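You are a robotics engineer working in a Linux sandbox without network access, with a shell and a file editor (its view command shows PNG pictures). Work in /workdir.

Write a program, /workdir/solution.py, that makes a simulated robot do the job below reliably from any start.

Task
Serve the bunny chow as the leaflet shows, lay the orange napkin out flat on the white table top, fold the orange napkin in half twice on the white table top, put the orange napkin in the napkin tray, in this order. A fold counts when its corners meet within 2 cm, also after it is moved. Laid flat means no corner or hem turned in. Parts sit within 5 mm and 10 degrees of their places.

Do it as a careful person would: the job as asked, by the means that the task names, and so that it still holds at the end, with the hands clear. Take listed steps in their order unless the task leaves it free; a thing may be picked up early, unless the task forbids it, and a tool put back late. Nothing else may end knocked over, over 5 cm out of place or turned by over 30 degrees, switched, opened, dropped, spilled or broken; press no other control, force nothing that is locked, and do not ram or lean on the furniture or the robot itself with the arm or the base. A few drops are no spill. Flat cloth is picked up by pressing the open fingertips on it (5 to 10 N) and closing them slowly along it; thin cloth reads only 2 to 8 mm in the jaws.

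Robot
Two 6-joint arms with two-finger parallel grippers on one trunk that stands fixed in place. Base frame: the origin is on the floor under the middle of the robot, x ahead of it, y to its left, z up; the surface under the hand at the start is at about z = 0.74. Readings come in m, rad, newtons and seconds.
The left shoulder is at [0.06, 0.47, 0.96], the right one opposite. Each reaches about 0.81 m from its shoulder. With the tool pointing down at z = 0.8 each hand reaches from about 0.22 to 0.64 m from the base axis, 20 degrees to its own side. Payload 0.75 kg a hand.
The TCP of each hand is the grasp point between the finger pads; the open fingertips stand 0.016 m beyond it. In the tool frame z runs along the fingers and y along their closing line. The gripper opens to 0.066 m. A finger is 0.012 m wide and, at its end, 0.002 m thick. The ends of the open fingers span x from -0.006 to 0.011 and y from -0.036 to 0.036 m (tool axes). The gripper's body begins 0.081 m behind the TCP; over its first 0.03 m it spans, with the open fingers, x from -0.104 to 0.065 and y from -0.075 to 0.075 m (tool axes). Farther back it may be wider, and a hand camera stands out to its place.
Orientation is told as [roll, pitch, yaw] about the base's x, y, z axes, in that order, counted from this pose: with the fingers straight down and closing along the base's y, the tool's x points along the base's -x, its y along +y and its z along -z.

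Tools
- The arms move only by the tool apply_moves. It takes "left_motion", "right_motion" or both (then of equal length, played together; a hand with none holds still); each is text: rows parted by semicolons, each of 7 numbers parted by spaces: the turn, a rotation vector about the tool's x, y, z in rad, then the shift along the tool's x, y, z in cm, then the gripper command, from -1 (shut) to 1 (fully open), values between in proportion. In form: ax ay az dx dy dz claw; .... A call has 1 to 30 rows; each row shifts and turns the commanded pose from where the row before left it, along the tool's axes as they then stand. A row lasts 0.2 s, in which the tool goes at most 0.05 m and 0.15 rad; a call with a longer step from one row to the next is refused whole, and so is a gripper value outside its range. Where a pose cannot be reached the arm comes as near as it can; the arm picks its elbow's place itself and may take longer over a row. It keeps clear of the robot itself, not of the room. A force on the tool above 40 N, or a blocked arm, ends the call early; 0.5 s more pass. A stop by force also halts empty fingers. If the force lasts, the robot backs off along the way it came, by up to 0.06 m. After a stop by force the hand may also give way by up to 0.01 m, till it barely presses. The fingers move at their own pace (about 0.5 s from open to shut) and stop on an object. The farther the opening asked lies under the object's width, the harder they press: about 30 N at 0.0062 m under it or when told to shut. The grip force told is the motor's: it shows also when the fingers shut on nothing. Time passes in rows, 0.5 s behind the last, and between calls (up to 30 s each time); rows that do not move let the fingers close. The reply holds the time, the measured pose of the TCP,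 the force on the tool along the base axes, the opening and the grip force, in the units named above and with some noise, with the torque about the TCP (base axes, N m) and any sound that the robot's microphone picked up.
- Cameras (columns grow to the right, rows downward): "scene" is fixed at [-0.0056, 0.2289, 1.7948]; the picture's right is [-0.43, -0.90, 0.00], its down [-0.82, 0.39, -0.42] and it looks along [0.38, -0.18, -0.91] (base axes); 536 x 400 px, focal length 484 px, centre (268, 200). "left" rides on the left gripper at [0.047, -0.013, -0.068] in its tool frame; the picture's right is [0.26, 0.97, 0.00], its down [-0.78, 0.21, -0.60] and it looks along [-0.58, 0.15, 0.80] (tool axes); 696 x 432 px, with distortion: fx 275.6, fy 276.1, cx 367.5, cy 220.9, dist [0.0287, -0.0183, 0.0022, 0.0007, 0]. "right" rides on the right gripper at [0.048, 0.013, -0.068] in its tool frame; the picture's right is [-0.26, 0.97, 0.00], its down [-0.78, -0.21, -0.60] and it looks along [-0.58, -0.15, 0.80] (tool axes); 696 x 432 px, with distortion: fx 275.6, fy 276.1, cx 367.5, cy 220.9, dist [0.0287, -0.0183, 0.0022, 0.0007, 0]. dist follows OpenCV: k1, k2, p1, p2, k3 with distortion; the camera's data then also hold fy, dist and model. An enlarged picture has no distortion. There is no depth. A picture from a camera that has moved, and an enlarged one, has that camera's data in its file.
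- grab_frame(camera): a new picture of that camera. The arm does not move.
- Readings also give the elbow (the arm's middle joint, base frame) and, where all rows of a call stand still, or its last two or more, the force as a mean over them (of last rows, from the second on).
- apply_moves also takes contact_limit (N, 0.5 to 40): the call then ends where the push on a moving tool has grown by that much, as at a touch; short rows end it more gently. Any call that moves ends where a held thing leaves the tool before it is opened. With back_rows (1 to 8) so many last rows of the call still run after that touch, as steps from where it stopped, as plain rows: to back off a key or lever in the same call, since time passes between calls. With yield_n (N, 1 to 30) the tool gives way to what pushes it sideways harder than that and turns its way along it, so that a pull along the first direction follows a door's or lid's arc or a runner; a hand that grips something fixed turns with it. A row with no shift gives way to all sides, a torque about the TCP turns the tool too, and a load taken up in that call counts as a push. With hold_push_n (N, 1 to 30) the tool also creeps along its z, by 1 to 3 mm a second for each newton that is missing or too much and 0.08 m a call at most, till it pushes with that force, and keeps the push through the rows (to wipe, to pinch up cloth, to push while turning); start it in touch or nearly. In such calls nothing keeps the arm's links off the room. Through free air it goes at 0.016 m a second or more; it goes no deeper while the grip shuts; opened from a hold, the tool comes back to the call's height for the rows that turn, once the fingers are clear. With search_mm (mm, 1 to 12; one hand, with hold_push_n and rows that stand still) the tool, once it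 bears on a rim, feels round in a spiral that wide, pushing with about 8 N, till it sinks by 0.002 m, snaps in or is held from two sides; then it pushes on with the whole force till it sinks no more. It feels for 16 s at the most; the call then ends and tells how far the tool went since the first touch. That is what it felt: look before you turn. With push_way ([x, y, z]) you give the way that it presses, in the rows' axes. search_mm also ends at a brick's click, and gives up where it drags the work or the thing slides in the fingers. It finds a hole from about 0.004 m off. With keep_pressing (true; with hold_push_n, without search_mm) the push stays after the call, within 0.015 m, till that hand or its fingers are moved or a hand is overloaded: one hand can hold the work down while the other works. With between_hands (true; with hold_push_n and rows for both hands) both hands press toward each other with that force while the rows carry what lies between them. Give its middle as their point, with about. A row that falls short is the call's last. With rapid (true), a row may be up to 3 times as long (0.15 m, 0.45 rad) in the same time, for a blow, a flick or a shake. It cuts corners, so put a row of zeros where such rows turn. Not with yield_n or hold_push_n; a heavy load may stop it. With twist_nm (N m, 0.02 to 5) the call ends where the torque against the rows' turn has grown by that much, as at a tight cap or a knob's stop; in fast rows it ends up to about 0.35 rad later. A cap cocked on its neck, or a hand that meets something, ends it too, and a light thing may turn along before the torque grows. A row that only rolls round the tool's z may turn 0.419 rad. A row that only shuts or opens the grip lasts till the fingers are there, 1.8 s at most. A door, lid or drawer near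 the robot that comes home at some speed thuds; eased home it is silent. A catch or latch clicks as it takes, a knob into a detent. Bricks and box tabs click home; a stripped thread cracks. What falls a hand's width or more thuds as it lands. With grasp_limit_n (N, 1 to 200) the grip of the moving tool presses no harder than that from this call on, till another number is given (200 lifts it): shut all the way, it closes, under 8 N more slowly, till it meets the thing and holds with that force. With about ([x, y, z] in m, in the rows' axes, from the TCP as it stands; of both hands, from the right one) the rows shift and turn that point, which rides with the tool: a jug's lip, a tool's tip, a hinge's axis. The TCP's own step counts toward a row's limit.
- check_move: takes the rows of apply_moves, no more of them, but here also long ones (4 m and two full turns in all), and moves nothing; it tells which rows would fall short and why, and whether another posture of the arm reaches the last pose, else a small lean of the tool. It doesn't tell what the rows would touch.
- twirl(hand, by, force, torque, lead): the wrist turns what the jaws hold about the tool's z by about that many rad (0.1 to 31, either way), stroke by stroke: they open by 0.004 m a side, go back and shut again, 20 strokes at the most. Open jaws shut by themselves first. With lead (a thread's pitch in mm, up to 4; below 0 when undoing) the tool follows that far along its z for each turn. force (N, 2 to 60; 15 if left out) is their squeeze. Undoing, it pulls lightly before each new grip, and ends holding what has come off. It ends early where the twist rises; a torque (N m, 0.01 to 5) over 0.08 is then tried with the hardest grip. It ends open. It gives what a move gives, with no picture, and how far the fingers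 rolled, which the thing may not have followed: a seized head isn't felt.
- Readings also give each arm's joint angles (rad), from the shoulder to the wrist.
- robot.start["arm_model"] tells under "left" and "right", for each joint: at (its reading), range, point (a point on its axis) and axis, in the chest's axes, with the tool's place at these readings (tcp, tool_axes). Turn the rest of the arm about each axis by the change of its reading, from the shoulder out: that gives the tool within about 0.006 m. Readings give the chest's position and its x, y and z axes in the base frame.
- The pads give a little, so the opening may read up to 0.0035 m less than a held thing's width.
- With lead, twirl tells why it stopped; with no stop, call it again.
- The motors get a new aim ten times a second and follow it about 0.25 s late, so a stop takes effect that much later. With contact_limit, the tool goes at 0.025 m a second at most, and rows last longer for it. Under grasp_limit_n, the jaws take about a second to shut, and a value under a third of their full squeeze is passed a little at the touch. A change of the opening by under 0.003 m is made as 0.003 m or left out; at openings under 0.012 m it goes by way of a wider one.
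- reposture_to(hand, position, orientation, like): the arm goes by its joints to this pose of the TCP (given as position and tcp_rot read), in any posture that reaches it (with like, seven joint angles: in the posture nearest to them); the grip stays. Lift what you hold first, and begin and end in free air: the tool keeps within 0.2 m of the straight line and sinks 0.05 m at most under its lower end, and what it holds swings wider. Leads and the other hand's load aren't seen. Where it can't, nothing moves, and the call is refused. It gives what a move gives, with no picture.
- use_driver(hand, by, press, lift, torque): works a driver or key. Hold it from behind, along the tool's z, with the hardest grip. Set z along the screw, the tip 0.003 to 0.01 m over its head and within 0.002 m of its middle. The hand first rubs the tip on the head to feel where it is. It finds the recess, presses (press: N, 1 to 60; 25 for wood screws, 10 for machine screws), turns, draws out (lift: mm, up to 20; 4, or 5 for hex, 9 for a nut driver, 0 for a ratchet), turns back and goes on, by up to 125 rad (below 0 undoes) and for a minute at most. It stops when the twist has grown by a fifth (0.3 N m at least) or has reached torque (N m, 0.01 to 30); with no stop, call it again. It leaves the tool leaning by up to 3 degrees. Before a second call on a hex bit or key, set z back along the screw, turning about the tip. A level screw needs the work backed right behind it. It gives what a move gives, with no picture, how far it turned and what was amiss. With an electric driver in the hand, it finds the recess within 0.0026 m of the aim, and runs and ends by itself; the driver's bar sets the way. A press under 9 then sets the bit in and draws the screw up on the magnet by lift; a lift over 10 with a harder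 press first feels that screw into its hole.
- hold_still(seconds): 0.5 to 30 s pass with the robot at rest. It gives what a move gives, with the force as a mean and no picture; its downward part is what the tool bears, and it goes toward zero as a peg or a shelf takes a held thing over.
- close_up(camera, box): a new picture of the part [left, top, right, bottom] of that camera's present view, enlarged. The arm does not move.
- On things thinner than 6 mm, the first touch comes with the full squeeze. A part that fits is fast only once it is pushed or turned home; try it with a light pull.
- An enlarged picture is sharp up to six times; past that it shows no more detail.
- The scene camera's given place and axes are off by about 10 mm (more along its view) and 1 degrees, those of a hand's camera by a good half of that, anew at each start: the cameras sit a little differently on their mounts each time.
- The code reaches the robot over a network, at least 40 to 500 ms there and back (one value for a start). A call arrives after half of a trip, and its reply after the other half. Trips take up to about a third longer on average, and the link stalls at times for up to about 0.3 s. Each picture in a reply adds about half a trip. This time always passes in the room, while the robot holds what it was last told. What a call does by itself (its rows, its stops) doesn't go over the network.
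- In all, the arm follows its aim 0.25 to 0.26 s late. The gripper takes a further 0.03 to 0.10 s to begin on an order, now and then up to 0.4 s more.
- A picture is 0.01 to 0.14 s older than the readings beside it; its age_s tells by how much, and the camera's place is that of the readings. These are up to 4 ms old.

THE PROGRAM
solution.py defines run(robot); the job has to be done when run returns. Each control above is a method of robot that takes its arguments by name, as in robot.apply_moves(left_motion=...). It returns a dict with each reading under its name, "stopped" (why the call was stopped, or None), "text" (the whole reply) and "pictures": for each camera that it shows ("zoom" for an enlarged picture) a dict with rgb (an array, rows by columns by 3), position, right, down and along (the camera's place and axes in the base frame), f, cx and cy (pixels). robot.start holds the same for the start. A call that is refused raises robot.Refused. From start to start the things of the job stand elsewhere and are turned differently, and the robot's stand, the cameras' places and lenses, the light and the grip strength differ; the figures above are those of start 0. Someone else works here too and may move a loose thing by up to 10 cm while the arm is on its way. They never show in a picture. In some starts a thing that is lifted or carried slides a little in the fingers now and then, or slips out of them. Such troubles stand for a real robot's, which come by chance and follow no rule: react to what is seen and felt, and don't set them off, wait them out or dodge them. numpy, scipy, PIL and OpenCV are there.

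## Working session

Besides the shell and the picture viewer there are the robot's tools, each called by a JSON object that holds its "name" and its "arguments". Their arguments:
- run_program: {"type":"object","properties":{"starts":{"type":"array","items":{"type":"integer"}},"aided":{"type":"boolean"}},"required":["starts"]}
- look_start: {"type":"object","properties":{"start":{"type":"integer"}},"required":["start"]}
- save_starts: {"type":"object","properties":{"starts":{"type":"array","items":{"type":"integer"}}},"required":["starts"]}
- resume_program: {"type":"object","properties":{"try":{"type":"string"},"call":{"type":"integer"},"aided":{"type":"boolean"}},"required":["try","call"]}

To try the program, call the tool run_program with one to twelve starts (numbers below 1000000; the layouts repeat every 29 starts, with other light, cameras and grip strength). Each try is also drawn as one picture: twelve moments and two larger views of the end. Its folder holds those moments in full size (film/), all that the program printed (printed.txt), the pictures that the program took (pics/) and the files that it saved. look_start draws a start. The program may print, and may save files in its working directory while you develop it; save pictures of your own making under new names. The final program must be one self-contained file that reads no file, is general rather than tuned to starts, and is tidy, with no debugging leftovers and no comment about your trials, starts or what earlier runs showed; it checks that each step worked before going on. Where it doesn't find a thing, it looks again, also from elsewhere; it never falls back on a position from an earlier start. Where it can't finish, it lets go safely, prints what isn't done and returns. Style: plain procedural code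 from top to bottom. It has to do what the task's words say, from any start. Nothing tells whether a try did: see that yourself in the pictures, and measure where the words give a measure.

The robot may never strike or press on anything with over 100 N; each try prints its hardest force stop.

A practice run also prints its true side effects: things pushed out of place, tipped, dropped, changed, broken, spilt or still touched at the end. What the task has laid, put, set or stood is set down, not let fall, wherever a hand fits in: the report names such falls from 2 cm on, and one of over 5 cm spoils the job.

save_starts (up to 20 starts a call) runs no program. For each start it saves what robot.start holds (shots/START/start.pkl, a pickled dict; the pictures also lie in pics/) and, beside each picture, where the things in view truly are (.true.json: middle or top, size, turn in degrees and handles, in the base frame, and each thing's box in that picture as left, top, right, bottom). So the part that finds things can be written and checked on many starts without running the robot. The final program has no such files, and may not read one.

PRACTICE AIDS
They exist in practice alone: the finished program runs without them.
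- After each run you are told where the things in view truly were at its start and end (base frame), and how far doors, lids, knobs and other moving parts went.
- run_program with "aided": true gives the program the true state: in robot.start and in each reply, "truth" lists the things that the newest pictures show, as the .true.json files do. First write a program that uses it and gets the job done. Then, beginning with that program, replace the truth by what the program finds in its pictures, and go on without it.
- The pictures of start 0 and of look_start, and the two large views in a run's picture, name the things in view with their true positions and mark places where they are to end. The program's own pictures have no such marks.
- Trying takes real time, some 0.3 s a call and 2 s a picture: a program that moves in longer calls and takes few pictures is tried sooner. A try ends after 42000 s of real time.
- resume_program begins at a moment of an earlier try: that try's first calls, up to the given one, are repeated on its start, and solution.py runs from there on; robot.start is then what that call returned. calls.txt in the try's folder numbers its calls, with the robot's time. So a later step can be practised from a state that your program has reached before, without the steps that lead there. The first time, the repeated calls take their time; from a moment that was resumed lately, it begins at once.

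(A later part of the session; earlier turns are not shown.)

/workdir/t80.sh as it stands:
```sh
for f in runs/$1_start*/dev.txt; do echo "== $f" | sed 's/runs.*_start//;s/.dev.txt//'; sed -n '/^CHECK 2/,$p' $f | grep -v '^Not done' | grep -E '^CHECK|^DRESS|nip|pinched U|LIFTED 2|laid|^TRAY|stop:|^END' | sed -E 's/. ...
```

```bash
cd /workdir; bash t80.sh 198 | sed -E 's/\[[0-9,]*\] nip \[[^]]*\] nip//; s/ (True|False)//; s/\| laid \[[0-9,]*\] [-0-9, ]* max ([0-9]+) \| laid/| \1 laid/' ; for f in runs/198_start*/dev.txt; do echo $f $(grep -c "   pair" $f) $(grep -E "checkpoint (room|flat)" $f | awk '{print $2,$NF}') $(grep -E "FAILED|Stopped|Not done" $f); grep -B1 -A1 "unroll" $f | grep -E "^LAY|unroll" | sed -E 's/ -?[0-9]+,-?[0-9]+,-?[0-9]+//g; s/open.*13 \[/[/' | cut -c1-110; done
```

```text
== 102
 |CHECK 2 true 7 excess [-5. 4.] unfilled 0.049 hump 6
  [3.4/9,2.2/14] | U 32 L 30  |seen [[121,117],[127,127]] true [127 114 127 120] [0.0034,0.0022]
  [3.4/10,3.1/17] | U 49 L 45  |seen [[119,118],[121,114]] true [125 98 126 97] [0.0034,0.0029]
  [3.6/10,3.1/20] | U 38 L 33  |seen [[116,118],[119,113]] true [123 101 123 97] [0.0036,0.0031] | 23 laid [36,31] -8,-1,1 7,15,0 -5,3,6 max 23 |CHECK 4 true 22 excess [3. 9.] unfilled 0.069 hump 10 |DRESS True |CHECK 4 true 22 excess [ 2. 11.] unfilled 0.075 hump 12 |DRESS True |CHECK 4 true 21 excess [1. 9.] unfilled 0.059 hump 12 |TRAY max 20 |END 1254.5
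== 103

== 104
 |CHECK 2 true 5 excess [-1. 2.] unfilled 0.034 hump 4
  [3.0/11,2.0/20] | U 35 L 31  |seen [[123,123],[123,129]] true [113 125 112 135] [0.003,0.002]
  [2.0/15,3.5/21] | U 22 L 21  |seen [[120,122],[122,120]] true [114 122 103 123] [0.002,0.0035] | 13 laid [20,35] -5,1,0 -10,-7,2 -12,-8,2 max 15 |CHECK 4 true 11 excess [1. 3.] unfilled 0.046 hump 10 |TRAY max 9 |END 1144.9
== 105
 |CHECK 2 true 5 excess [-1. -0.] unfilled 0.035 hump 4
  [3.1/12,2.9/16] | U 30 L 32  |seen [[120,118],[119,120]] true [117 116 116 119] [0.0031,0.0029] | 17 laid [31,29] -8,0,0 -16,-7,1 -14,-9,3 max 17 |CHECK 4 true 14 excess [1. 1.] unfilled 0.038 hump 12 |TRAY max 10 |END 879.4
== 106
 |CHECK 2 true 8 excess [-0. 2.] unfilled 0.040 hump 5
  [1.8/14,1.9/24] | U 32 L 17  |seen [[132,125],[136,126]] true [117 120 140 124] [0.0018,0.0019]
  [3.3/10,1.8/33] | U 12 L 15  |seen [[124,120],[131,124]] true [115 119 136 122] [0.0033,0.0018]
  [3.3/9,1.9/19] | U 16 L 20  |seen [[124,121],[129,125]] true [116 121 133 121] [0.0034,0.0019]
  [3.3/9,2.5/33] | U 22 L 24  |seen [[122,119],[122,120]] true [113 114 125 115] [0.0033,0.0025] | 38 laid [34,25] -53,-17,0 -35,9,0 -39,3,1 max 55 |CHECK 4 true 55 excess [7. 7.] unfilled 0.092 hump 13 |DRESS True |CHECK 4 true 55 excess [ 7. 21.] unfilled 0.110 hump 11 |DRESS True |CHECK 4 true 55 excess [ 9. 23.] unfilled 0.125 hump 12 |TRAY max 43 |TRAY max 46 |END 1406.4
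== 107
 |CHECK 2 true 11 excess [1. 3.] unfilled 0.035 hump 4
  [3.6/7,3.8/20] | U 30 L 31  |seen [[117,124],[124,119]] true [119 108 120 115] [0.0036,0.0038]
  [4.1/8,3.8/23] | U 25 L 24  |seen [[119,122],[122,118]] true [116 108 116 114] [0.0041,0.0038] | 15 laid [41,38] -9,-3,0 -10,-6,1 -3,-13,10 max 17 |CHECK 4 true 16 excess [-1. -1.] unfilled 0.010 hump 10 |TRAY max 18 |END 1063.7
== 112
 |CHECK 2 true 7 excess [-3. 4.] unfilled 0.035 hump 7
  [3.2/11,2.4/25] | U 37 L 26  |seen [[127,118],[122,129]] true [113 121 112 130] [0.0032,0.0024]
  [1.8/33,3.2/17] | U 43 L 44  |seen [[116,108],[116,113]] true [108 95 92 112] [0.0018,0.0028]
  [3.2/9,1.8/20] | U 13 L 1  |seen [[123,121],[125,137]] true [117 123 100 148] [0.0032,0.0018]
  [2.8/8,2.1/27] | U 29 L 15  |seen [[122,120],[125,136]] true [117 119 110 138] [0.0028,0.0021]
  [3.2/12,2.4/33] | U 37 L 40  |seen [[121,116],[110,116]] true [ 96 111 88 115] [0.0032,0.0024] | 33 laid [32,24] -24,-25,-3 -24,-21,3 -23,-22,8 max 34 |CHECK 4 true 34 excess [ 5. 14.] unfilled 0.100 hump 13 |DRESS True |CHECK 4 true 32 excess [ 7. 13.] unfilled 0.076 hump 12 |DRESS True |CHECK 4 true 32 excess [ 7. 15.] unfilled 0.082 hump 13 |TRAY max 28 |END 1777.2
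== 113
 |CHECK 2 true 9 excess [-1. 0.] unfilled 0.049 hump 7
  [1.8/17,1.9/19] | U 28 L 12  |seen [[140,127],[140,131]] true [114 121 140 132] [0.0018,0.0019]
  [3.0/6,1.8/33] | U 12 L 18  |seen [[126,123],[129,128]] true [116 122 129 128] [0.003,0.0018]
  [3.4/9,1.9/18] | U 26 L 25  |seen [[125,122],[125,123]] true [120 119 127 116] [0.0034,0.0019]
  [2.9/17,2.6/24] | U 42 L 21  |seen [[120,130],[118,117]] true [111 101 111 114] [0.0029,0.0026]
  [3.7/10,1.9/21] | U 24 L 6  |seen [[121,124],[131,124]] true [118 119 133 120] [0.0037,0.0019]
  [3.5/9,3.0/33] | U 27 L 26  |seen [[121,122],[124,120]] true [119 116 117 116] [0.0035,0.003] | 13 laid [35,30] -8,2,0 -9,1,1 -9,-2,8 max 12 |CHECK 4 true 12 excess [-0. -0.] unfilled 0.038 hump 10 |TRAY max 10 |END 1394.0
== 93
 |CHECK 2 true 6 excess [-1. -0.] unfilled 0.023 hump 3
  [3.2/8,3.0/32] | U 47 L 39  |seen [[129,121],[115,119]] true [103 114 116 114] [0.0032,0.003]
  [3.5/9,8.5/32] | U 34 L 33  |seen [[126,117],[111,123]] true [106 119 112 117] [0.0035,0.0085]
  [3.2/13,3.0/32] | U 29 L 26  |seen [[119,118],[121,117]] true [120 112 119 112] [0.0032,0.003] | 11 laid [32,30] -7,-2,0 -8,2,1 -7,2,4 max 8 |CHECK 4 true 9 excess [0. 3.] unfilled 0.046 hump 11 |TRAY max 4 |END 1466.5
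== 94
 |CHECK 2 true 4 excess [-1. 1.] unfilled 0.029 hump 6
  [3.6/9,3.1/26] | U 32 L 29  |seen [[117,121],[120,120]] true [114 117 116 119] [0.0036,0.0031] | 10 laid [36,31] -9,-1,0 -11,-2,1 -7,-7,2 max 11 |CHECK 4 true 10 excess [1. 1.] unfilled 0.043 hump 10 |TRAY max 7 |END 1236.8
== 95
 |CHECK 2 true 7 excess [1. 1.] unfilled 0.049 hump 4
  [3.4/10,1.9/17] | U 34 L 33  |seen [[121,120],[125,126]] true [118 120 120 125] [0.0034,0.0019]
  [3.4/9,1.9/21] | U 32 L 29  |seen [[118,119],[126,125]] true [119 119 121 124] [0.0034,0.0019]
  [3.4/8,1.9/20] | U 24 L 19  |seen [[124,120],[124,123]] true [119 118 125 114] [0.0034,0.0019] | 65 laid [34,19] 8,-68,-1 -47,-62,29 -17,-3,0 max 83 |CHECK 4 true 83 excess [18. 36.] unfilled 0.208 hump 17 |END 1419.2
== 97

runs/198_start102/dev.txt 1 room 408.5 [-0.3 528.1
runs/198_start103/dev.txt 4 room 514.3 Not done: napkin laid flat, first fold, second fold, napkin in the tray
LAY share 0.895 slack 20 side 250 [0.35 0.95 0.94 0.73] [286, 289, 269, 266, 393, 392]
   unroll 1 [289, 289, 279, 288, 395, 414]
   unroll 1 [289, 286, 276, 283, 396, 406]
LAY share 0.923 slack 17 side 272 [0.32 0.89 0.94 0.72] [289, 286, 276, 283, 396, 406]
LAY share 0.970 slack 3 side 280 [0.36 0.77 0.89 0.76] [293, 297, 280, 277, 414, 396]
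   unroll -1 [294, 292, 280, 267, 412, 388]
   unroll -1 [293, 293, 278, 277, 413, 393]
LAY share 0.962 slack 7 side 278 [0.35 0.81 0.74 0.76] [293, 293, 278, 277, 413, 393]
runs/198_start104/dev.txt 2 room 488.4 [-0.39 634.0
runs/198_start105/dev.txt 1 room 399.0 [-0.38 510.1
runs/198_start106/dev.txt 1 room 434.1 [-0.31 570.3
runs/198_start107/dev.txt 3 room 328.3 [-0.3 691.4
LAY share 0.955 slack 11 side 287 [0.   0.84 0.89 0.78] [291, 293, 287, 278, 414, 399]
   unroll -1 [293, 290, 285, 282, 414, 398]
   unroll -1 [293, 294, 284, 282, 415, 400]
LAY share 0.956 slack 12 side 289 [0.   0.78 0.93 0.82] [293, 294, 284, 282, 415, 400]
runs/198_start112/dev.txt 2 room 385.9 [-0.37 906.2
LAY share 0.921 slack 26 side 263 [0.86 0.   0.97 0.62] [253, 292, 292, 259, 365, 406]
   unroll 1 [254, 292, 291, 255, 364, 405]
   unroll 1 [261, 291, 292, 277, 388, 403]
LAY share 0.923 slack 11 side 274 [0.91 0.51 0.96 0.68] [261, 291, 292, 277, 388, 403]
runs/198_start113/dev.txt 1 room 386.1 [-0.38 519.3
runs/198_start93/dev.txt 2 room 529.0 [-0.27 735.1
runs/198_start94/dev.txt 3 room 509.0 [-0.33 835.3
LAY share 0.960 slack 3 side 287 [0.   0.95 0.93 0.88] [293, 294, 287, 284, 412, 407]
   unroll 1 [294, 293, 289, 289, 412, 412]
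   unroll 1 [293, 291, 290, 287, 411, 410]
LAY share 0.957 slack 6 side 288 [0.   0.9  0.94 0.85] [293, 291, 290, 287, 411, 410]
runs/198_start95/dev.txt 6 room 467.2 [-0.34 628.9 Not done: napkin laid flat, first fold, second fold, napkin in the tray
runs/198_start97/dev.txt 4 room 444.2 Not done: napkin laid flat, first fold, second fold, napkin in the tray
LAY share 0.943 slack 12 side 272 [0.32 0.87 0.95 0.77] [292, 292, 277, 278, 412, 394]
   unroll 1 [293, 294, 282, 285, 412, 404]
   unroll 1 [293, 292, 284, 282, 410, 404]
LAY share 0.948 slack 9 side 286 [0.   0.92 0.92 0.78] [293, 292, 284, 282, 410, 404]
LAY share 0.957 slack 3 side 287 [0.   0.74 0.93 0.65] [292, 294, 288, 282, 411, 406]
   unroll -1 [294, 292, 288, 281, 411, 406]
   unroll -1 [292, 292, 287, 281, 411, 405]
LAY share 0.947 slack 7 side 285 [0.   0.84 0.87 0.62] [292, 292, 287, 281, 411, 405]
```

```bash
cd /workdir && ls && wc -l src/*.py && cat build.sh && cat src/p9_run.py
```

```text
D0.pkl
D15.pkl
D17.pkl
D8.pkl
__pycache__
bak1
build.sh
cal.py
cams4.pkl
costs.py
dev_hooks.py
dv.py
e1.py
e10.py
e11.py
e12.py
e13.py
e14.py
e15.py
e16.py
e17.py
e18.py
e19.py
e2.py
e20.py
e21.py
e22.py
e23.py
e24.py
e25.py
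e26.py
e27.py
e28.py
e29.py
e3.py
e30.py
e31.py
e32.py
e33.py
e34.py
e35.py
e36.py
e37.py
e38.py
e39.py
e4.py
e40.py
e41.py
e42.py
e43.py
e44.py
e45.py
e46.py
e47.py
e48.py
e49.py
e5.py
e50.py
e51.py
e52.py
e53.py
e54.py
e55.py
e56.py
e57.py
e58.py
e59.py
e6.py
e60.py
e61.py
e62.py
e63.py
e64.py
e65.py
e66.py
e67.py
e68.py
e69.py
e7.py
e70.py
e71.py
e72.py
e73.py
e74.py
e75.py
e76.py
e77.py
e78.py
e79.py
e8.py
e80.py
e81.py
e82.py
e83.py
e9.py
ex.py
ex_cloth.py
lay.py
lib.py
lv.py
m.sh
mg.py
mont.py
mt.py
off.py
pics
runs
shots
show.sh
sm.py
solution.py
src
src_bak_0015
src_bak_0100
src_bak_0300
src_bak_0310
src_bak_0600
src_bak_1100
src_bak_1850
src_bak_2140
src_bak_2200
src_bak_2230
src_bak_2320
src_old_1206
start0
stops.py
stripes.py
t1.py
t10.py
t11.py
t12.py
t13.py
t14.py
t15.py
t16.py
t17.py
t18.py
t19.py
t2.py
t20.py
t21.py
t22.py
t23.py
t24.py
t25.py
t26.py
t27.py
t28.py
t3.py
t30.py
t31.py
t32.py
t33.py
t34.py
t4.py
t40.py
t41.py
t42.py
t43.py
t44.py
t45.py
t46.py
t47.py
t48.py
t49.py
t4b.py
t5.py
t56.py
t57.py
t58.py
t59.py
t6.py
t60.py
t61.py
t62.py
t63.py
t64.py
t65.py
t66.py
t67.py
t68.py
t69.py
t7.py
t70.py
t71.py
t72.py
t73.py
t74.py
t75.py
t76.py
t77.py
t78.py
t79.py
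t8.py
t80.sh
t9.py
undef.py
v
xl.py
zip.py
   302 src/p1_arms.py
   449 src/p2_sight.py
   166 src/p3_survey.py
   127 src/p4_room.py
   543 src/p5_serve.py
    73 src/p6_board.py
   395 src/p7_napkin.py
   390 src/p8_fold.py
   121 src/p9_run.py
  2566 total
#!/bin/bash
# build.sh [experiment files]: concatenates the sources into solution.py; with none, the final program
cd /workdir
if [ -n "$1" ]; then cat src/p*.py dev_hooks.py "$@" > solution.py; else cat src/p*.py | grep -v '#D$' > solution.py; fi
cat src/p*.py | grep -v '#D$' > lib.py; python3 -m py_compile solution.py lib.py


# ---------------------------------------------------------------- the job

NAPKIN_STEPS = ("napkin laid flat", "first fold", "second fold", "napkin in the tray")


def serve_all():
    """Look over the table and put the parts on the board in the leaflet's order.  True if all sit there."""
    views = survey(0.0) or survey(0.03) or survey(-0.04)
    if not views:
        return False
    find_things(views[:6])
    JOB["home"] = PLACE["board"].copy()
    if not all(name in PLACE or look_for(name) for name in SEATS):
        return False
    draw_out_board()
    for name in SEATS:
        JOB['tag'] = name  #D
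        if not serve(name):
            return False
        JOB["done"].append(name)
    checkpoint('served')  #D
    return True


def leniency():
    """How untidy a fold may be and yet stay; else it is opened and made anew.  The demands ease as the time for that runs out."""
    return np.interp(time_left(), [250.0, 500.0], [3.0, 1.2])


def fold_once():
    """Spread the napkin and fold it in half.  True once it is seen to lie so."""
    for tolerance in (1.0, 1.2, 1.5, 2.0, 2.0):
        views = lay_flat()
        if views is None:
            return False
        JOB["done"].append("napkin laid flat")
        JOB["offsets"] = stripe_offsets(views)
        checkpoint('flat')  #D
        if fold(views, 1, tolerance):
            return untidiness(2) < 1.2 * leniency()
    return False


def settles_tidily():
    """Look at the twice folded napkin, and dress it where it lies slack.  True if it may stay."""
    for limit in (0.78, 1.0):
        mess = untidiness(4)
        if not limit < mess < 2.5 or not dress():
            return mess < leniency()
    return untidiness(4) < leniency()


def fold_again():
    """Turn the once folded napkin a quarter round, its crease to the left, and fold it in half.  True once it is seen to lie so."""
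    shift_napkin(0.0, -np.pi / 2)
    for tolerance in (1.0, 1.0, 1.15, 1.3, 1.5, 1.7):
        views = smooth_strip()
        if views is None:
            return False
        checkpoint('turned')  #D
        if fold(views, 2, tolerance):
            return settles_tidily()
    return False


def fold_twice():
    """Spread the napkin and fold it twice, anew until both folds are tidy.  True once they are."""
    while time_left() > 0:
        if fold_once():
            JOB["done"].append("first fold")
            if fold_again():
                JOB["done"].append("second fold")
                return True
        if time_left() > 0:
            JOB["done"] = list(SEATS)
            open_fold()
    return False


def do_napkin():
    JOB["spot"] = napkin_spot()
    print('NAPKIN spot', JOB['spot'], JOB['edge'], PLACE.get('leaflet'), PLACE['tray'])  #D
    make_room()
    checkpoint('room')  #D
    if fold_twice():
        checkpoint('f2')  #D
        if put_in_tray():
            JOB["done"].append("napkin in the tray")
        checkpoint('tray')  #D
    if slide_board(JOB["home"]):
        JOB["done"].append("board back in its place")


def clear_hands():
    """Set down whatever a hand still holds, and take both hands out of the way."""
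    for hand in HANDS:
        if ARM[hand]["opening"] == 0 and holds([hand]):
            pose = where(hand)
            glide({hand: raised(pose, TABLE + 0.005 - pose[2])}, pace=0.01, contact_limit=12)
            let_go(hand, gap(hand) + 0.012)
    for hand in HANDS:
        park(hand)


def run(robot):
    begin(robot)
    JOB["dice"] = np.random.default_rng(0)
    try:
        for hand in HANDS:
            renew_aim(hand)
        if serve_all():
            do_napkin()
    except (robot.Refused, ValueError) as trouble:
        import traceback; say(traceback.format_exc())  #D
        print("Stopped:", trouble)
    clear_hands()
    missing = [step for step in (*SEATS, *NAPKIN_STEPS, "board back in its place") if step not in JOB["done"]]
    if missing:
        print("Not done:", ", ".join(missing))
```

```bash
cd /workdir && cat src/p8_fold.py
```

```text
# ---------------------------------------------------------------- folding

# The napkin is pinched along its middle and lifted, so that its halves hang together; then it is laid down, crease first.
# The way down, for one layer and for two: how far the fingertips have gone on, their height, and the hand's tilt.
LAYING = {1: np.array([(0.0, 0.162, 0.15), (0.006, 0.148, 0.18), (0.045, 0.133, 0.25), (0.075, 0.108, 0.33),
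                       (0.11, 0.075, 0.45), (0.15, 0.03, 0.6), (0.18, 0.012, 0.65)]),
          2: np.array([(0.0, 0.15, 0.34), (0.012, 0.132, 0.35), (0.04, 0.119, 0.38), (0.07, 0.108, 0.41), (0.1, 0.092, 0.365),
                       (0.128, 0.064, 0.335), (0.152, 0.034, 0.305), (0.17, 0.012, 0.29)])}
HANGING_FREE = 0.166
ENTERING = np.array([(-0.132, 0.03, 0.4), (-0.118, 0.065, 0.35), (-0.08, 0.08, 0.35), (0.0, 0.062, 0.45), (0.04, 0.042, 0.55), (0.062, 0.026, 0.6)])
DRESSING = np.array([(-0.054, 0.03, 0.4), (-0.06, 0.1, 0.3), (-0.01, 0.095, 0.35), (0.027, 0.064, 0.45), (0.053, 0.035, 0.55), (0.068, 0.015, 0.6)])
LEAVING = np.array([(0.016, 0.02, -0.08), (0.018, 0.06, -0.35)])
TRAY_LEVEL = 0.011
# The woven stripes: their spacing, and how far the first two lie from the narrow and from the wide margin's hem.
STRIPE = 0.0339
MARGINS = (0.007, 0.016, 0.041, 0.05)
RIDGE = {1: 0.044, 2: 0.048}
NIP = (0.0015, 0.0012)
ASTRIDE = 0.034


def tipped(pose, forward, angle):
    """This pose, with the hand leaning over in this direction."""
    angles = Rotation.from_matrix(spin(angle * np.r_[-forward[1], forward[0], 0.0]) @ attitude(pose) @ DOWN).as_euler("xyz")
    return np.r_[pose[:3], pose[3:] + wrap(angles - pose[3:])]


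def route_of(grip, forward, steps):
    """The poses of a hand that goes from this grip through these steps of [ahead, height, tilt]."""
    return np.array([tipped(grip + np.r_[ahead * forward, height, 0, 0, 0], forward, tilt) for ahead, height, tilt in steps])


def route_cost(hand, route, skip=()):
    return awkwardness(hand, np.array(route), np.full(len(route), 0.024), ["heap", *skip]).sum()


def stripe_offsets(views):
    """How far the middle of the spread napkin lies from its middle stripe, ahead and to the left: it is towards the wider margin."""
    corners, offsets = spread_corners(views)[:, :2], []
    paleness = [np.where(view["free"], -view["hue"][..., 1], np.nan) for view in views]
    for sides in ([[0, 3], [1, 2]], [[0, 1], [3, 2]]):
        hems = np.linspace(corners[sides][:, 0], corners[sides][:, 1], 60)
        hems = JOB["cloth"][length(hems[..., None, :] - JOB["cloth"]).argmin(-1)]
        inward = unit(hems[:, ::-1] - hems)
        pale = [np.nanmean(from_above(views, paleness, at_height(hems + inset * inward, TABLE + 0.002)), 0) for inset in MARGINS]
        wide = (pale[1] + pale[3] - pale[0] - pale[2]) @ [1, -1]
        print('   stripes', (pale[1] + pale[3] - pale[0] - pale[2]).round(2), end='')  #D
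        offsets.append(np.sign(wide) * (MARGINS[1] - MARGINS[0]) / 2)
    return offsets


def middle_of_side(views, hand, side, offset):
    """Measure the side of the napkin that this hand is to take, given as [x, y, direction].  Gives it anew, at the hem beside
    the middle of the cloth on top, and the length of cloth that a ridge has already taken up there; None if it is not there."""
    along, inward = np.arange(-0.095, 0.0955, 0.001), np.arange(-0.025, 0.065, 0.001)
    points = at_height(laid(combinations(along, -SIDE[hand] * inward), side), TABLE + 0.002).reshape(len(along), -1, 3)
    like = from_above(views, [likeness(view, "cloth") for view in views], points)
    flanks = like[np.abs(np.abs(along) - 0.03) < 0.012]
    if np.isnan(flanks).all(0).any():
        return np.r_[side[:3], 0.0]
    hem = inward[0] + 0.001 * (1 - np.nanmean(flanks, 0)).sum()
    if abs(hem) > 0.022:
        return None
    paleness = from_above(views, [-view["hue"][..., 1] for view in views], points)
    paleness = np.where(like > 0.5, paleness, np.nan)[:, (inward > hem + 0.006) & (inward < hem + 0.036)]
    paleness = ndimage.gaussian_filter1d(np.nan_to_num(paleness - np.nanmean(paleness)).mean(1), 2.0)
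    guesses = combinations(np.arange(-0.02, 0.0205, 0.001), np.arange(0.0, 0.032, 0.002))
    stripes = guesses[:, :1] - offset + STRIPE * np.arange(-2, 3) - guesses[:, 1:] / 2 * np.sign(np.arange(-2, 3))
    scores = np.interp(stripes, along, paleness) @ [0.5, 1, 0.7, 1, 0.5] - 10 * np.abs(guesses[:, 0])
    ahead, taken = guesses[scores.argmax()]
    print('   middle', hand, 'ahead %.0f taken %.0f hem %.0f score %.2f' % (ahead * 1e3, taken * 1e3, hem * 1e3, scores.max()))  #D
    return np.r_[laid([ahead, -SIDE[hand] * hem], side), side[2], taken]


def draw_down(routes):
    """Let the napkin hang at the second poses of these routes, and draw it down through the others."""
    glide({hand: route[:2] for hand, route in routes.items()}, pace=0.015)
    stack('   hang')  #D
    glide({hand: route[2:-3] for hand, route in routes.items()}, pace=0.015)
    glide({hand: route[-3:] for hand, route in routes.items()}, pace=0.012)


def ease_down(routes):
    """Like draw_down, but in exact steps, which keep the hands level and the crease taut."""
    glide({hand: [route[0], raised(route[1], 0.02)] for hand, route in routes.items()}, pace=0.015)
    stack('   hang')  #D
    for poses in zip(*(route[1:] for route in routes.values())):
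        creep(dict(zip(routes, poses)), pace=0.012)


def leave_crease(routes, forward):
    """At the end of these routes, let go of the napkin's crease and slip the fingers off it."""
    stack('   low %s %s' % ([round((where(h)[2] - TABLE) * 1e3) for h in routes], [gap(h) for h in routes]))  #D
    set_opening(routes, 0.02, 2)
    glide({hand: route_of(route[-1], forward, LEAVING) for hand, route in routes.items()}, pace=0.012)
    for hand in routes:
        renew_aim(hand)
    stack('   off')  #D
    JOB["cloth"] = np.mean([route[-1, :2] for route in routes.values()], 0) - 0.055 * forward + circle(0.1)
    JOB["crease"] = heading(forward)


def ridge_pose(hand, point, yaw, layers):
    """A hand, leaning outward, with its fingers closing along this direction.  Over the narrow strip its long side is turned outward."""
    facing, lean = (1, -0.15) if layers == 1 else (-1, 0.17)
    return unwound(hand, [*point, TABLE, 0.0, lean, yaw - facing * SIDE[hand] * np.pi / 2])


def ridge_grips(sides, layers):
    """The poses in which the hands pinch a ridge that runs between the middles of these sides."""
    yaw, insets = heading(sides["left"][:2] - sides["right"][:2]) - np.pi / 2, (0.018 if layers == 1 else 0.012, 0.018)
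    return {hand: ridge_pose(hand, laid([0.0, -SIDE[hand] * inset], sides[hand]), yaw, layers) for hand, inset in zip(HANDS, insets)}


def nip():
    """Close the fingers on a ridge of two layers only until they just hold it: a hard squeeze drives the layers apart.  True if both hands hold it."""
    for widths in ((0.0085, 0.0085), NIP):
        play({hand: [np.r_[raised(ARM[hand]["goal"], 0.0001 * step), width] for step in (1, 0, 1, 0)] for hand, width in zip(HANDS, widths)})
        print(' nip', ['%.1f/%.0f' % (gap(h) * 1e3, JOB['reply'][h + '_grasp_force']) for h in HANDS], end='')  #D
    print()  #D
    return holds(HANDS)


def pinch(grips, sides, layers):
    """Gather the cloth into a ridge at these grips, ease off the table and close the fingers.  True if all hands hold it."""
    span = RIDGE[layers]
    gather(grips, {hand: max(span - sides[hand][3], 0.022) for hand in grips}, dict.fromkeys(grips, span / 2 - 0.008))
    creep({hand: raised(where(hand), 0.002) for hand in grips})
    return shut(grips) if layers == 1 else nip()


def take_middles(views, sides, layers):
    """Pinch the napkin at the middles of these sides.  Gives the grips, and whether they hold.
    Where two hems lie a little askew on each other, the pinch is set between their middles."""
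    offset = JOB["offsets"][layers - 1]
    top = middle_of_side(views, "right", sides["right"], offset)
    lag = np.clip(own_frame(sides["right"], top)[0] - 0.001, -0.004, 0.004) if layers == 2 and top is not None else 0.0
    hover(ridge_grips(sides, layers))
    ends('start')  #D
    seen = {hand: middle_of_side([look(hand)], hand, sides[hand], offset) for hand in HANDS}
    if any(side is None for side in seen.values()):
        return None, False
    seen["right"][:2] -= lag * way(seen["right"][2])
    grips = ridge_grips(seen, layers)
    print('   lag %.0f' % (lag * 1e3))  #D
    return grips, pinch(grips, seen, layers)


def reach_of_ends(hand, yaw):
    """How far behind and ahead of this hand the ends of the napkin lie on the table."""
    view, place = look(hand), np.r_[where(hand)[:2], yaw]
    along, outward = np.arange(0.06, 0.16, 0.001), np.arange(-0.03, 0.012, 0.002)
    points = at_height(laid(combinations(np.r_[-along, along], SIDE[hand] * outward), place), TABLE + 0.002).reshape(2 * len(along), -1, 3)
    like = np.nan_to_num(from_above([view], [likeness(view, "cloth")], points)).reshape(2, len(along), -1)
    return np.percentile(((like > 0.5) * along[:, None]).max(1), 80, axis=1)


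def unevenness(grips, layers):
    """Lift the pinched napkin a little.  Under 1 if all its layers are held, and drawn in alike from both ends."""
    starts = {hand: np.r_[where(hand)[:2], grips[hand][2:]] for hand in HANDS}
    for height in (0.035, 0.045):
        creep({hand: raised(starts[hand], height) for hand in HANDS}, pace=0.012)
    yaw = heading(starts["left"][:2] - starts["right"][:2]) - np.pi / 2
    JOB['tag'] = 'lifted'  #D
    reaches = np.array([reach_of_ends(hand, yaw) for hand in HANDS])
    JOB['tag'] = None; judge(reaches, yaw)  #D
    # A hand that has missed the inner layer holds little, and that layer still lies far out.
    missed = any(gap(hand) < 0.00262 and reach.sum() > 0.2475 for hand, reach in zip(HANDS, reaches)) and layers == 2
    if missed or max(map(gap, HANDS)) > 0.008:
        return 9.0
    return max(np.abs(reaches - 0.119).max() / (0.012 - 0.0015 * layers), np.abs(np.diff(reaches)).max() / (0.013 / layers))


def laying_routes(aside, layers):
    """For each hand, its way down towards the robot, about so far to the left.  The narrow strip is laid as near as there is room."""
    span, plans = hands_span() + (0.002 if layers == 1 else 0.001), []
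    farthest = np.clip(JOB["spot"][0] + 0.15, 0.515, 0.53)
    for hang in [(farthest, aside)] if layers == 1 else combinations([0.485, 0.5, farthest], [0.0, -0.02]):
        routes = {hand: route_of(ridge_pose(hand, np.add(hang, [0.0, SIDE[hand] * span / 2]), 0.0, layers), way(np.pi), LAYING[layers]) for hand in HANDS}
        room = min(clearance(route, hand_points(0.024), ["heap"]).min() for route in routes.values())
        wound = max(np.abs(joints_for(hand, route)[:, 5]).max() for hand, route in routes.items())
        plans.append((min(room, routes["left"][-1, 0] - JOB["edge"] - 0.04, 0.2 * (3.01 - wound), 0.004), routes))
    print('   room', [round(p[0] * 1e3) for p in plans])  #D
    return max(plans, key=lambda plan: plan[0])[1]


def fold(views, layers, tolerance):
    """Both hands take the middles of the sides of the napkin that these pictures show, lift it, and lay it down towards the robot.
    False if they do not hold it or if it comes up too unevenly; it is then set down again."""
    corners = spread_corners(views)
    sides = {hand: np.r_[(near + far) / 2, heading(far - near)] for hand, (near, far) in zip(HANDS, corners[[[1, 0], [2, 3]], :2])}
    stack('FOLD %d' % layers, -way(sides['left'][2]))  #D
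    grips, held = take_middles(views, sides, layers)
    ends('pinched')  #D
    if not held or unevenness(grips, layers) > tolerance or not holds(HANDS):
        if grips:
            smooth_down(grips)
        return False
    routes = {hand: np.vstack([raised(np.r_[where(hand)[:2], grips[hand][2:]], HANGING_FREE), route])
              for hand, route in laying_routes(np.clip(corners[:, 1].mean(), -0.02, JOB["spot"][1]), layers).items()}
    if layers == 1:
        draw_down(routes)
    else:
        # Four layers hang closer together once they have lain on each other.
        ease_down(routes)
        stack('   first')  #D
        glide({hand: raised(route[[-3, -5]], 0.02) for hand, route in routes.items()}, pace=0.02)
        ease_down({hand: np.vstack([raised(route[2], 0.03), route[1:]]) for hand, route in routes.items()})
    leave_crease(routes, way(np.pi))
    return True


def smooth_strip():
    """Draw the once folded napkin straight.  Gives the pictures in which it is seen to lie flat on its place, or None."""
    for pulls in range(6):
        views = see_napkin()
        if views is None or not 0.3 < cloth_share() < 0.6:
            return None
        corners = spread_corners(views)
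        stack('STRIP share %.3f %s %s' % (cloth_share(), corners[:, 3].round(2), (side_lengths(corners) * 1e3).round())); topmap('strip', views, cloth_box()[:2], marks=corners[:, :2])  #D
        if is_astray(-np.pi / 2):
            shift_napkin(-np.pi / 2, -np.pi / 2)
        elif side_lengths(corners)[2] > 0.286 - 0.002 * pulls:
            return views
        else:
            tighten(corners, 0.328, pulls % 2)
    return None


def open_fold():
    """If the napkin lies folded once, open it: with its hems turned to the far side, lift it by the corners of its upper layer."""
    for skim in (0.006, 0.005, 0.008, 0.004, 0.007):
        views = see_napkin()
        if views is None or not 0.35 < cloth_share() < 0.62:
            return
        corners = spread_corners(views)
        if np.ptp(corners[:, 0]) > np.ptp(corners[:, 1]):
            shift_napkin(-np.pi / 2, 0.0)
        elif take_corners(dict(left=corners[0], right=corners[3]), 1, skim):
            return hang_and_lay(HANDS, 1)


def relief(views):
    """A map of the napkin's heights above its flat parts, from the way its stripes shift between two pictures; NaN beside it."""
    step, heights = 0.001, np.arange(-0.005, 0.028, 0.001)
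    points = grid(JOB["cloth"].min(0) - 0.01, JOB["cloth"].max(0) + 0.01, step)
    images = [np.where(cv2.erode(np.nan_to_num(likeness(view, "cloth")), np.ones((3, 3))) > 0.5, view["hue"][..., 1], np.nan) for view in views]
    matches = []
    for height in heights:
        first, second = (np.nan_to_num(ndimage.gaussian_filter1d(sample(image, project(view, at_height(points, TABLE + height))), 1.5, order=1, truncate=2))
                         for view, image in zip(views, images))
        product, energy = (cv2.blur(image, (round(STRIPE / step), 7)) for image in (2 * first * second, first ** 2 + second ** 2))
        matches.append(product / (energy + 2e-4))
    found = np.where(np.max(matches, 0) > 0.6, heights[np.argmax(matches, 0)], np.nan)
    return found - np.nanpercentile(found, 30)


def untidiness(layers):
    """Look at the napkin.  Under 1 if it lies as a clean, flat rectangle of so many layers.
    A corner that falls short under the others sticks out at the side, or its slack shows as a hump."""
    JOB['tag'] = 'L%d' % layers  #D
    if see_napkin() is None:
        return 9.0
    sizes = np.sort(cv2.minAreaRect((JOB["cloth"] * 1000).astype(np.float32))[1]) / 1000
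    excess = sizes - NAPKIN / np.array([2, layers / 2])
    unfilled = 1 - cloth_share() * NAPKIN ** 2 / sizes.prod()
    JOB['tag'] = 'relief%d' % layers  #D
    views = [look_at(hand, cloth_box()[:2] - [0.025, 0.0], 0.33, 0.45) for hand in HANDS]
    hump = np.nanpercentile(relief(views), 99.5)
    report(layers, views, excess, unfilled, hump)  #D
    return max(np.abs(excess).max() / 0.009, unfilled / (0.042 + 0.006 * layers), hump / (0.008 + 0.002 * layers))


def carry_route(crease, across, goal, steps):
    """The grip on the middle of a crease, given as [x, y, the way out], and the route from there through these steps to a goal."""
    tilt, inset = 0.5, 0.008
    grip = unwound("left", [*laid([-inset, 0.0], crease), TABLE, 0.0, 0.0, crease[2] + across])
    entry = crease[2] + wrap(goal[2] - crease[2], np.pi / 2)
    route = route_of(np.r_[goal[:2], grip[2:5], grip[5] + entry - crease[2]], way(entry), steps)
    route[:2, :2] += np.outer([1.0, 0.7], grip[:2] - route[0, :2])
    return np.vstack([raised(tipped(grip, way(crease[2]), tilt), ASTRIDE / 2 * np.sin(tilt)), route])


def folded_place():
    """The middle of the folded napkin, and the way that its last crease faces."""
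    box = cloth_box()
    return np.r_[box[:2], JOB["crease"] + wrap(box[2] - JOB["crease"], np.pi / 2)]


def plan_entry():
    """Where the napkin is to lie beside the tray, and how the hand is turned against its crease."""
    start, plans = folded_place(), []
    for entry, across in combinations(PLACE["tray"][2] + np.arange(4) * np.pi / 2, [-np.pi / 2, np.pi / 2]):
        place = np.r_[PLACE["tray"][:2] - 0.235 * way(entry), start[2] + wrap(entry - start[2])]
        route = carry_route(np.r_[laid([0.074, 0.0], place), entry], across, PLACE["tray"], ENTERING)
        cost = route_cost("left", route, ["tray"]) + 100 * (np.abs(route[:, 5] - bearing("left", route)).max() > 2.8)
        cost += 100 * (laid(rounded(0.074, 0.074, 0.0), place)[:, 0].min() < JOB["edge"] + 0.01) + 100 * (np.sin(entry) < 0.25)
        plans.append((cost + 20 * length(place[:2] - start[:2]), place, across))
    print('   carry costs', [round(p[0]) for p in plans], PLACE['tray'])  #D
    return min(plans, key=lambda plan: plan[0])[1:]


def slide_folded(start, end):
    """Under the left hand's open fingertips, turn the folded napkin and slide it to this place."""
    turned = np.r_[start[:2] - max(own_frame(end, start[:2])[0], 0.0) * way(end[2]), end[2]]
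    places = np.vstack([np.linspace(start, turned, 5), np.linspace(turned, end, int(length(end[:2] - turned[:2]) / 0.04) + 2)[1:]])
    plans = []
    for twist, aside in combinations(np.arange(4) * np.pi / 2, [0.0, -0.025]):
        poses = [cloth_pose("left", laid([-0.005, aside], place), 0.004, place[2] + twist, OPENING) for place in places]
        wound = np.abs(np.diff([pose[5] for pose, _ in poses])).max() > 1.5
        plans.append((sum(cost for _, cost in poses) + 1000 * wound - 40 * aside, [{"left": pose} for pose, _ in poses]))
    print('   slide costs', [round(p[0]) for p in plans], start, end)  #D
    slide(min(plans, key=lambda plan: plan[0])[1], OPENING)
    JOB.update(cloth=end[:2] + circle(0.07), crease=end[2])


def see_crease():
    """Look at the folded napkin.  Gives the middle of its last crease as [x, y, the way out], or None."""
    views = see_napkin()
    if views is None:
        return None
    place = folded_place()
    ahead, aside = own_frame(place, JOB["cloth"]).T
    middle = (aside[ahead > 0.03].min() + aside[ahead > 0.03].max()) / 2
    rel('BESIDE'); topmap('beside', views, place[:2], .16)  #D
    return np.r_[laid([ahead[np.abs(aside - middle) < 0.02].max(), middle], place), place[2]]


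def draw_by_crease(place, across, goal, steps):
    """Slide the folded napkin to this place, take it by its last crease and draw it through these steps to the goal.  True if it was taken."""
    for _ in range(5):
        start = folded_place()
        if length(start[:2] - place[:2]) > 0.02 or abs(wrap(start[2] - place[2])) > 0.25:
            slide_folded(start, np.r_[place[:2], start[2] + wrap(place[2] - start[2])])
        crease = see_crease()
        if crease is None:
            return False
        print('   beside', ((folded_place() - place) * 1e3).round())  #D
        if length(folded_place()[:2] - place[:2]) > 0.02:
            continue
        grip, *route = carry_route(crease, across, goal, steps)
        hover({"left": grip})
        glide({"left": raised(grip, 0.04)}, pace=0.015, opening=ASTRIDE)
        lower({"left": grip}, [0.022, 0.01, 0.003])
        press(["left"], 3.0, 0.006)
        if shut(["left"]):
            stack('   gripped')  #D
            draw_down({"left": np.array(route)})
            leave_crease({"left": np.array(route)}, way(place[2]))
            return True
        lift_off(["left"])
    return False


def dress():
    """Draw the twice folded napkin along the table by its last crease, which pulls the slack out of its layers.  True if it was taken."""
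    goal = np.array([max(JOB["edge"] + 0.12, 0.37), JOB["spot"][1] + 0.06, np.pi / 2])
    return draw_by_crease(goal - [0.0, 0.12, 0.0], -np.pi / 2, goal, DRESSING)


def see_in_tray():
    """Look into the tray.  Gives the outline of the napkin there, or None."""
    views = [look_at("left", PLACE["tray"][:2] + [ahead, 0.0], 0.33) for ahead in (0.02, -0.06)]
    measure(views[1], "tray", 0.0)
    points = at_height(grid(PLACE["tray"][:2] - 0.18, PLACE["tray"][:2] + 0.18, 0.002), TABLE + TRAY_LEVEL)
    JOB["cloth"] = largest_piece(np.nan_to_num(from_above(views, [likeness(view, "cloth on wood") for view in views], points)) > 0.5, points)
    topmap('tray', views, PLACE['tray'], .16, marks=[] if JOB['cloth'] is None else JOB['cloth'][::15]); rel('TRAY')  #D
    return JOB["cloth"]


def square_in_tray():
    """Slide the napkin under two fingertips until it lies within the tray's rim.  True once it is seen to."""
    for tries_left in (3, 2, 1, 0):
        if see_in_tray() is None:
            return False
        box, reach = cloth_box(), np.abs(own_frame(PLACE["tray"], JOB["cloth"])).max()
        print('   in tray', own_frame(PLACE['tray'], box[:2]).round(3), np.degrees(wrap(PLACE["tray"][2] - box[2], np.pi / 2)).round(), reach.round(3))  #D
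        if reach < 0.092 or not tries_left:
            return reach < 0.1
        start = np.r_[at_height(box, TABLE + TRAY_LEVEL), 0.0, 0.0, 0.0]
        end = np.r_[at_height(PLACE["tray"], TABLE + TRAY_LEVEL), 0.0, 0.0, wrap(PLACE["tray"][2] - box[2], np.pi / 2)]
        slide([{"left": pose} for pose in np.linspace(start, end, 3)], OPENING)


def put_in_tray():
    """Slide the folded napkin to the tray's side and draw it in over the rim.  True once it is seen to lie within."""
    measure(look_at("left", PLACE["tray"], 0.3), "tray", 0.14)
    return draw_by_crease(*plan_entry(), PLACE["tray"], ENTERING) and square_in_tray()
```

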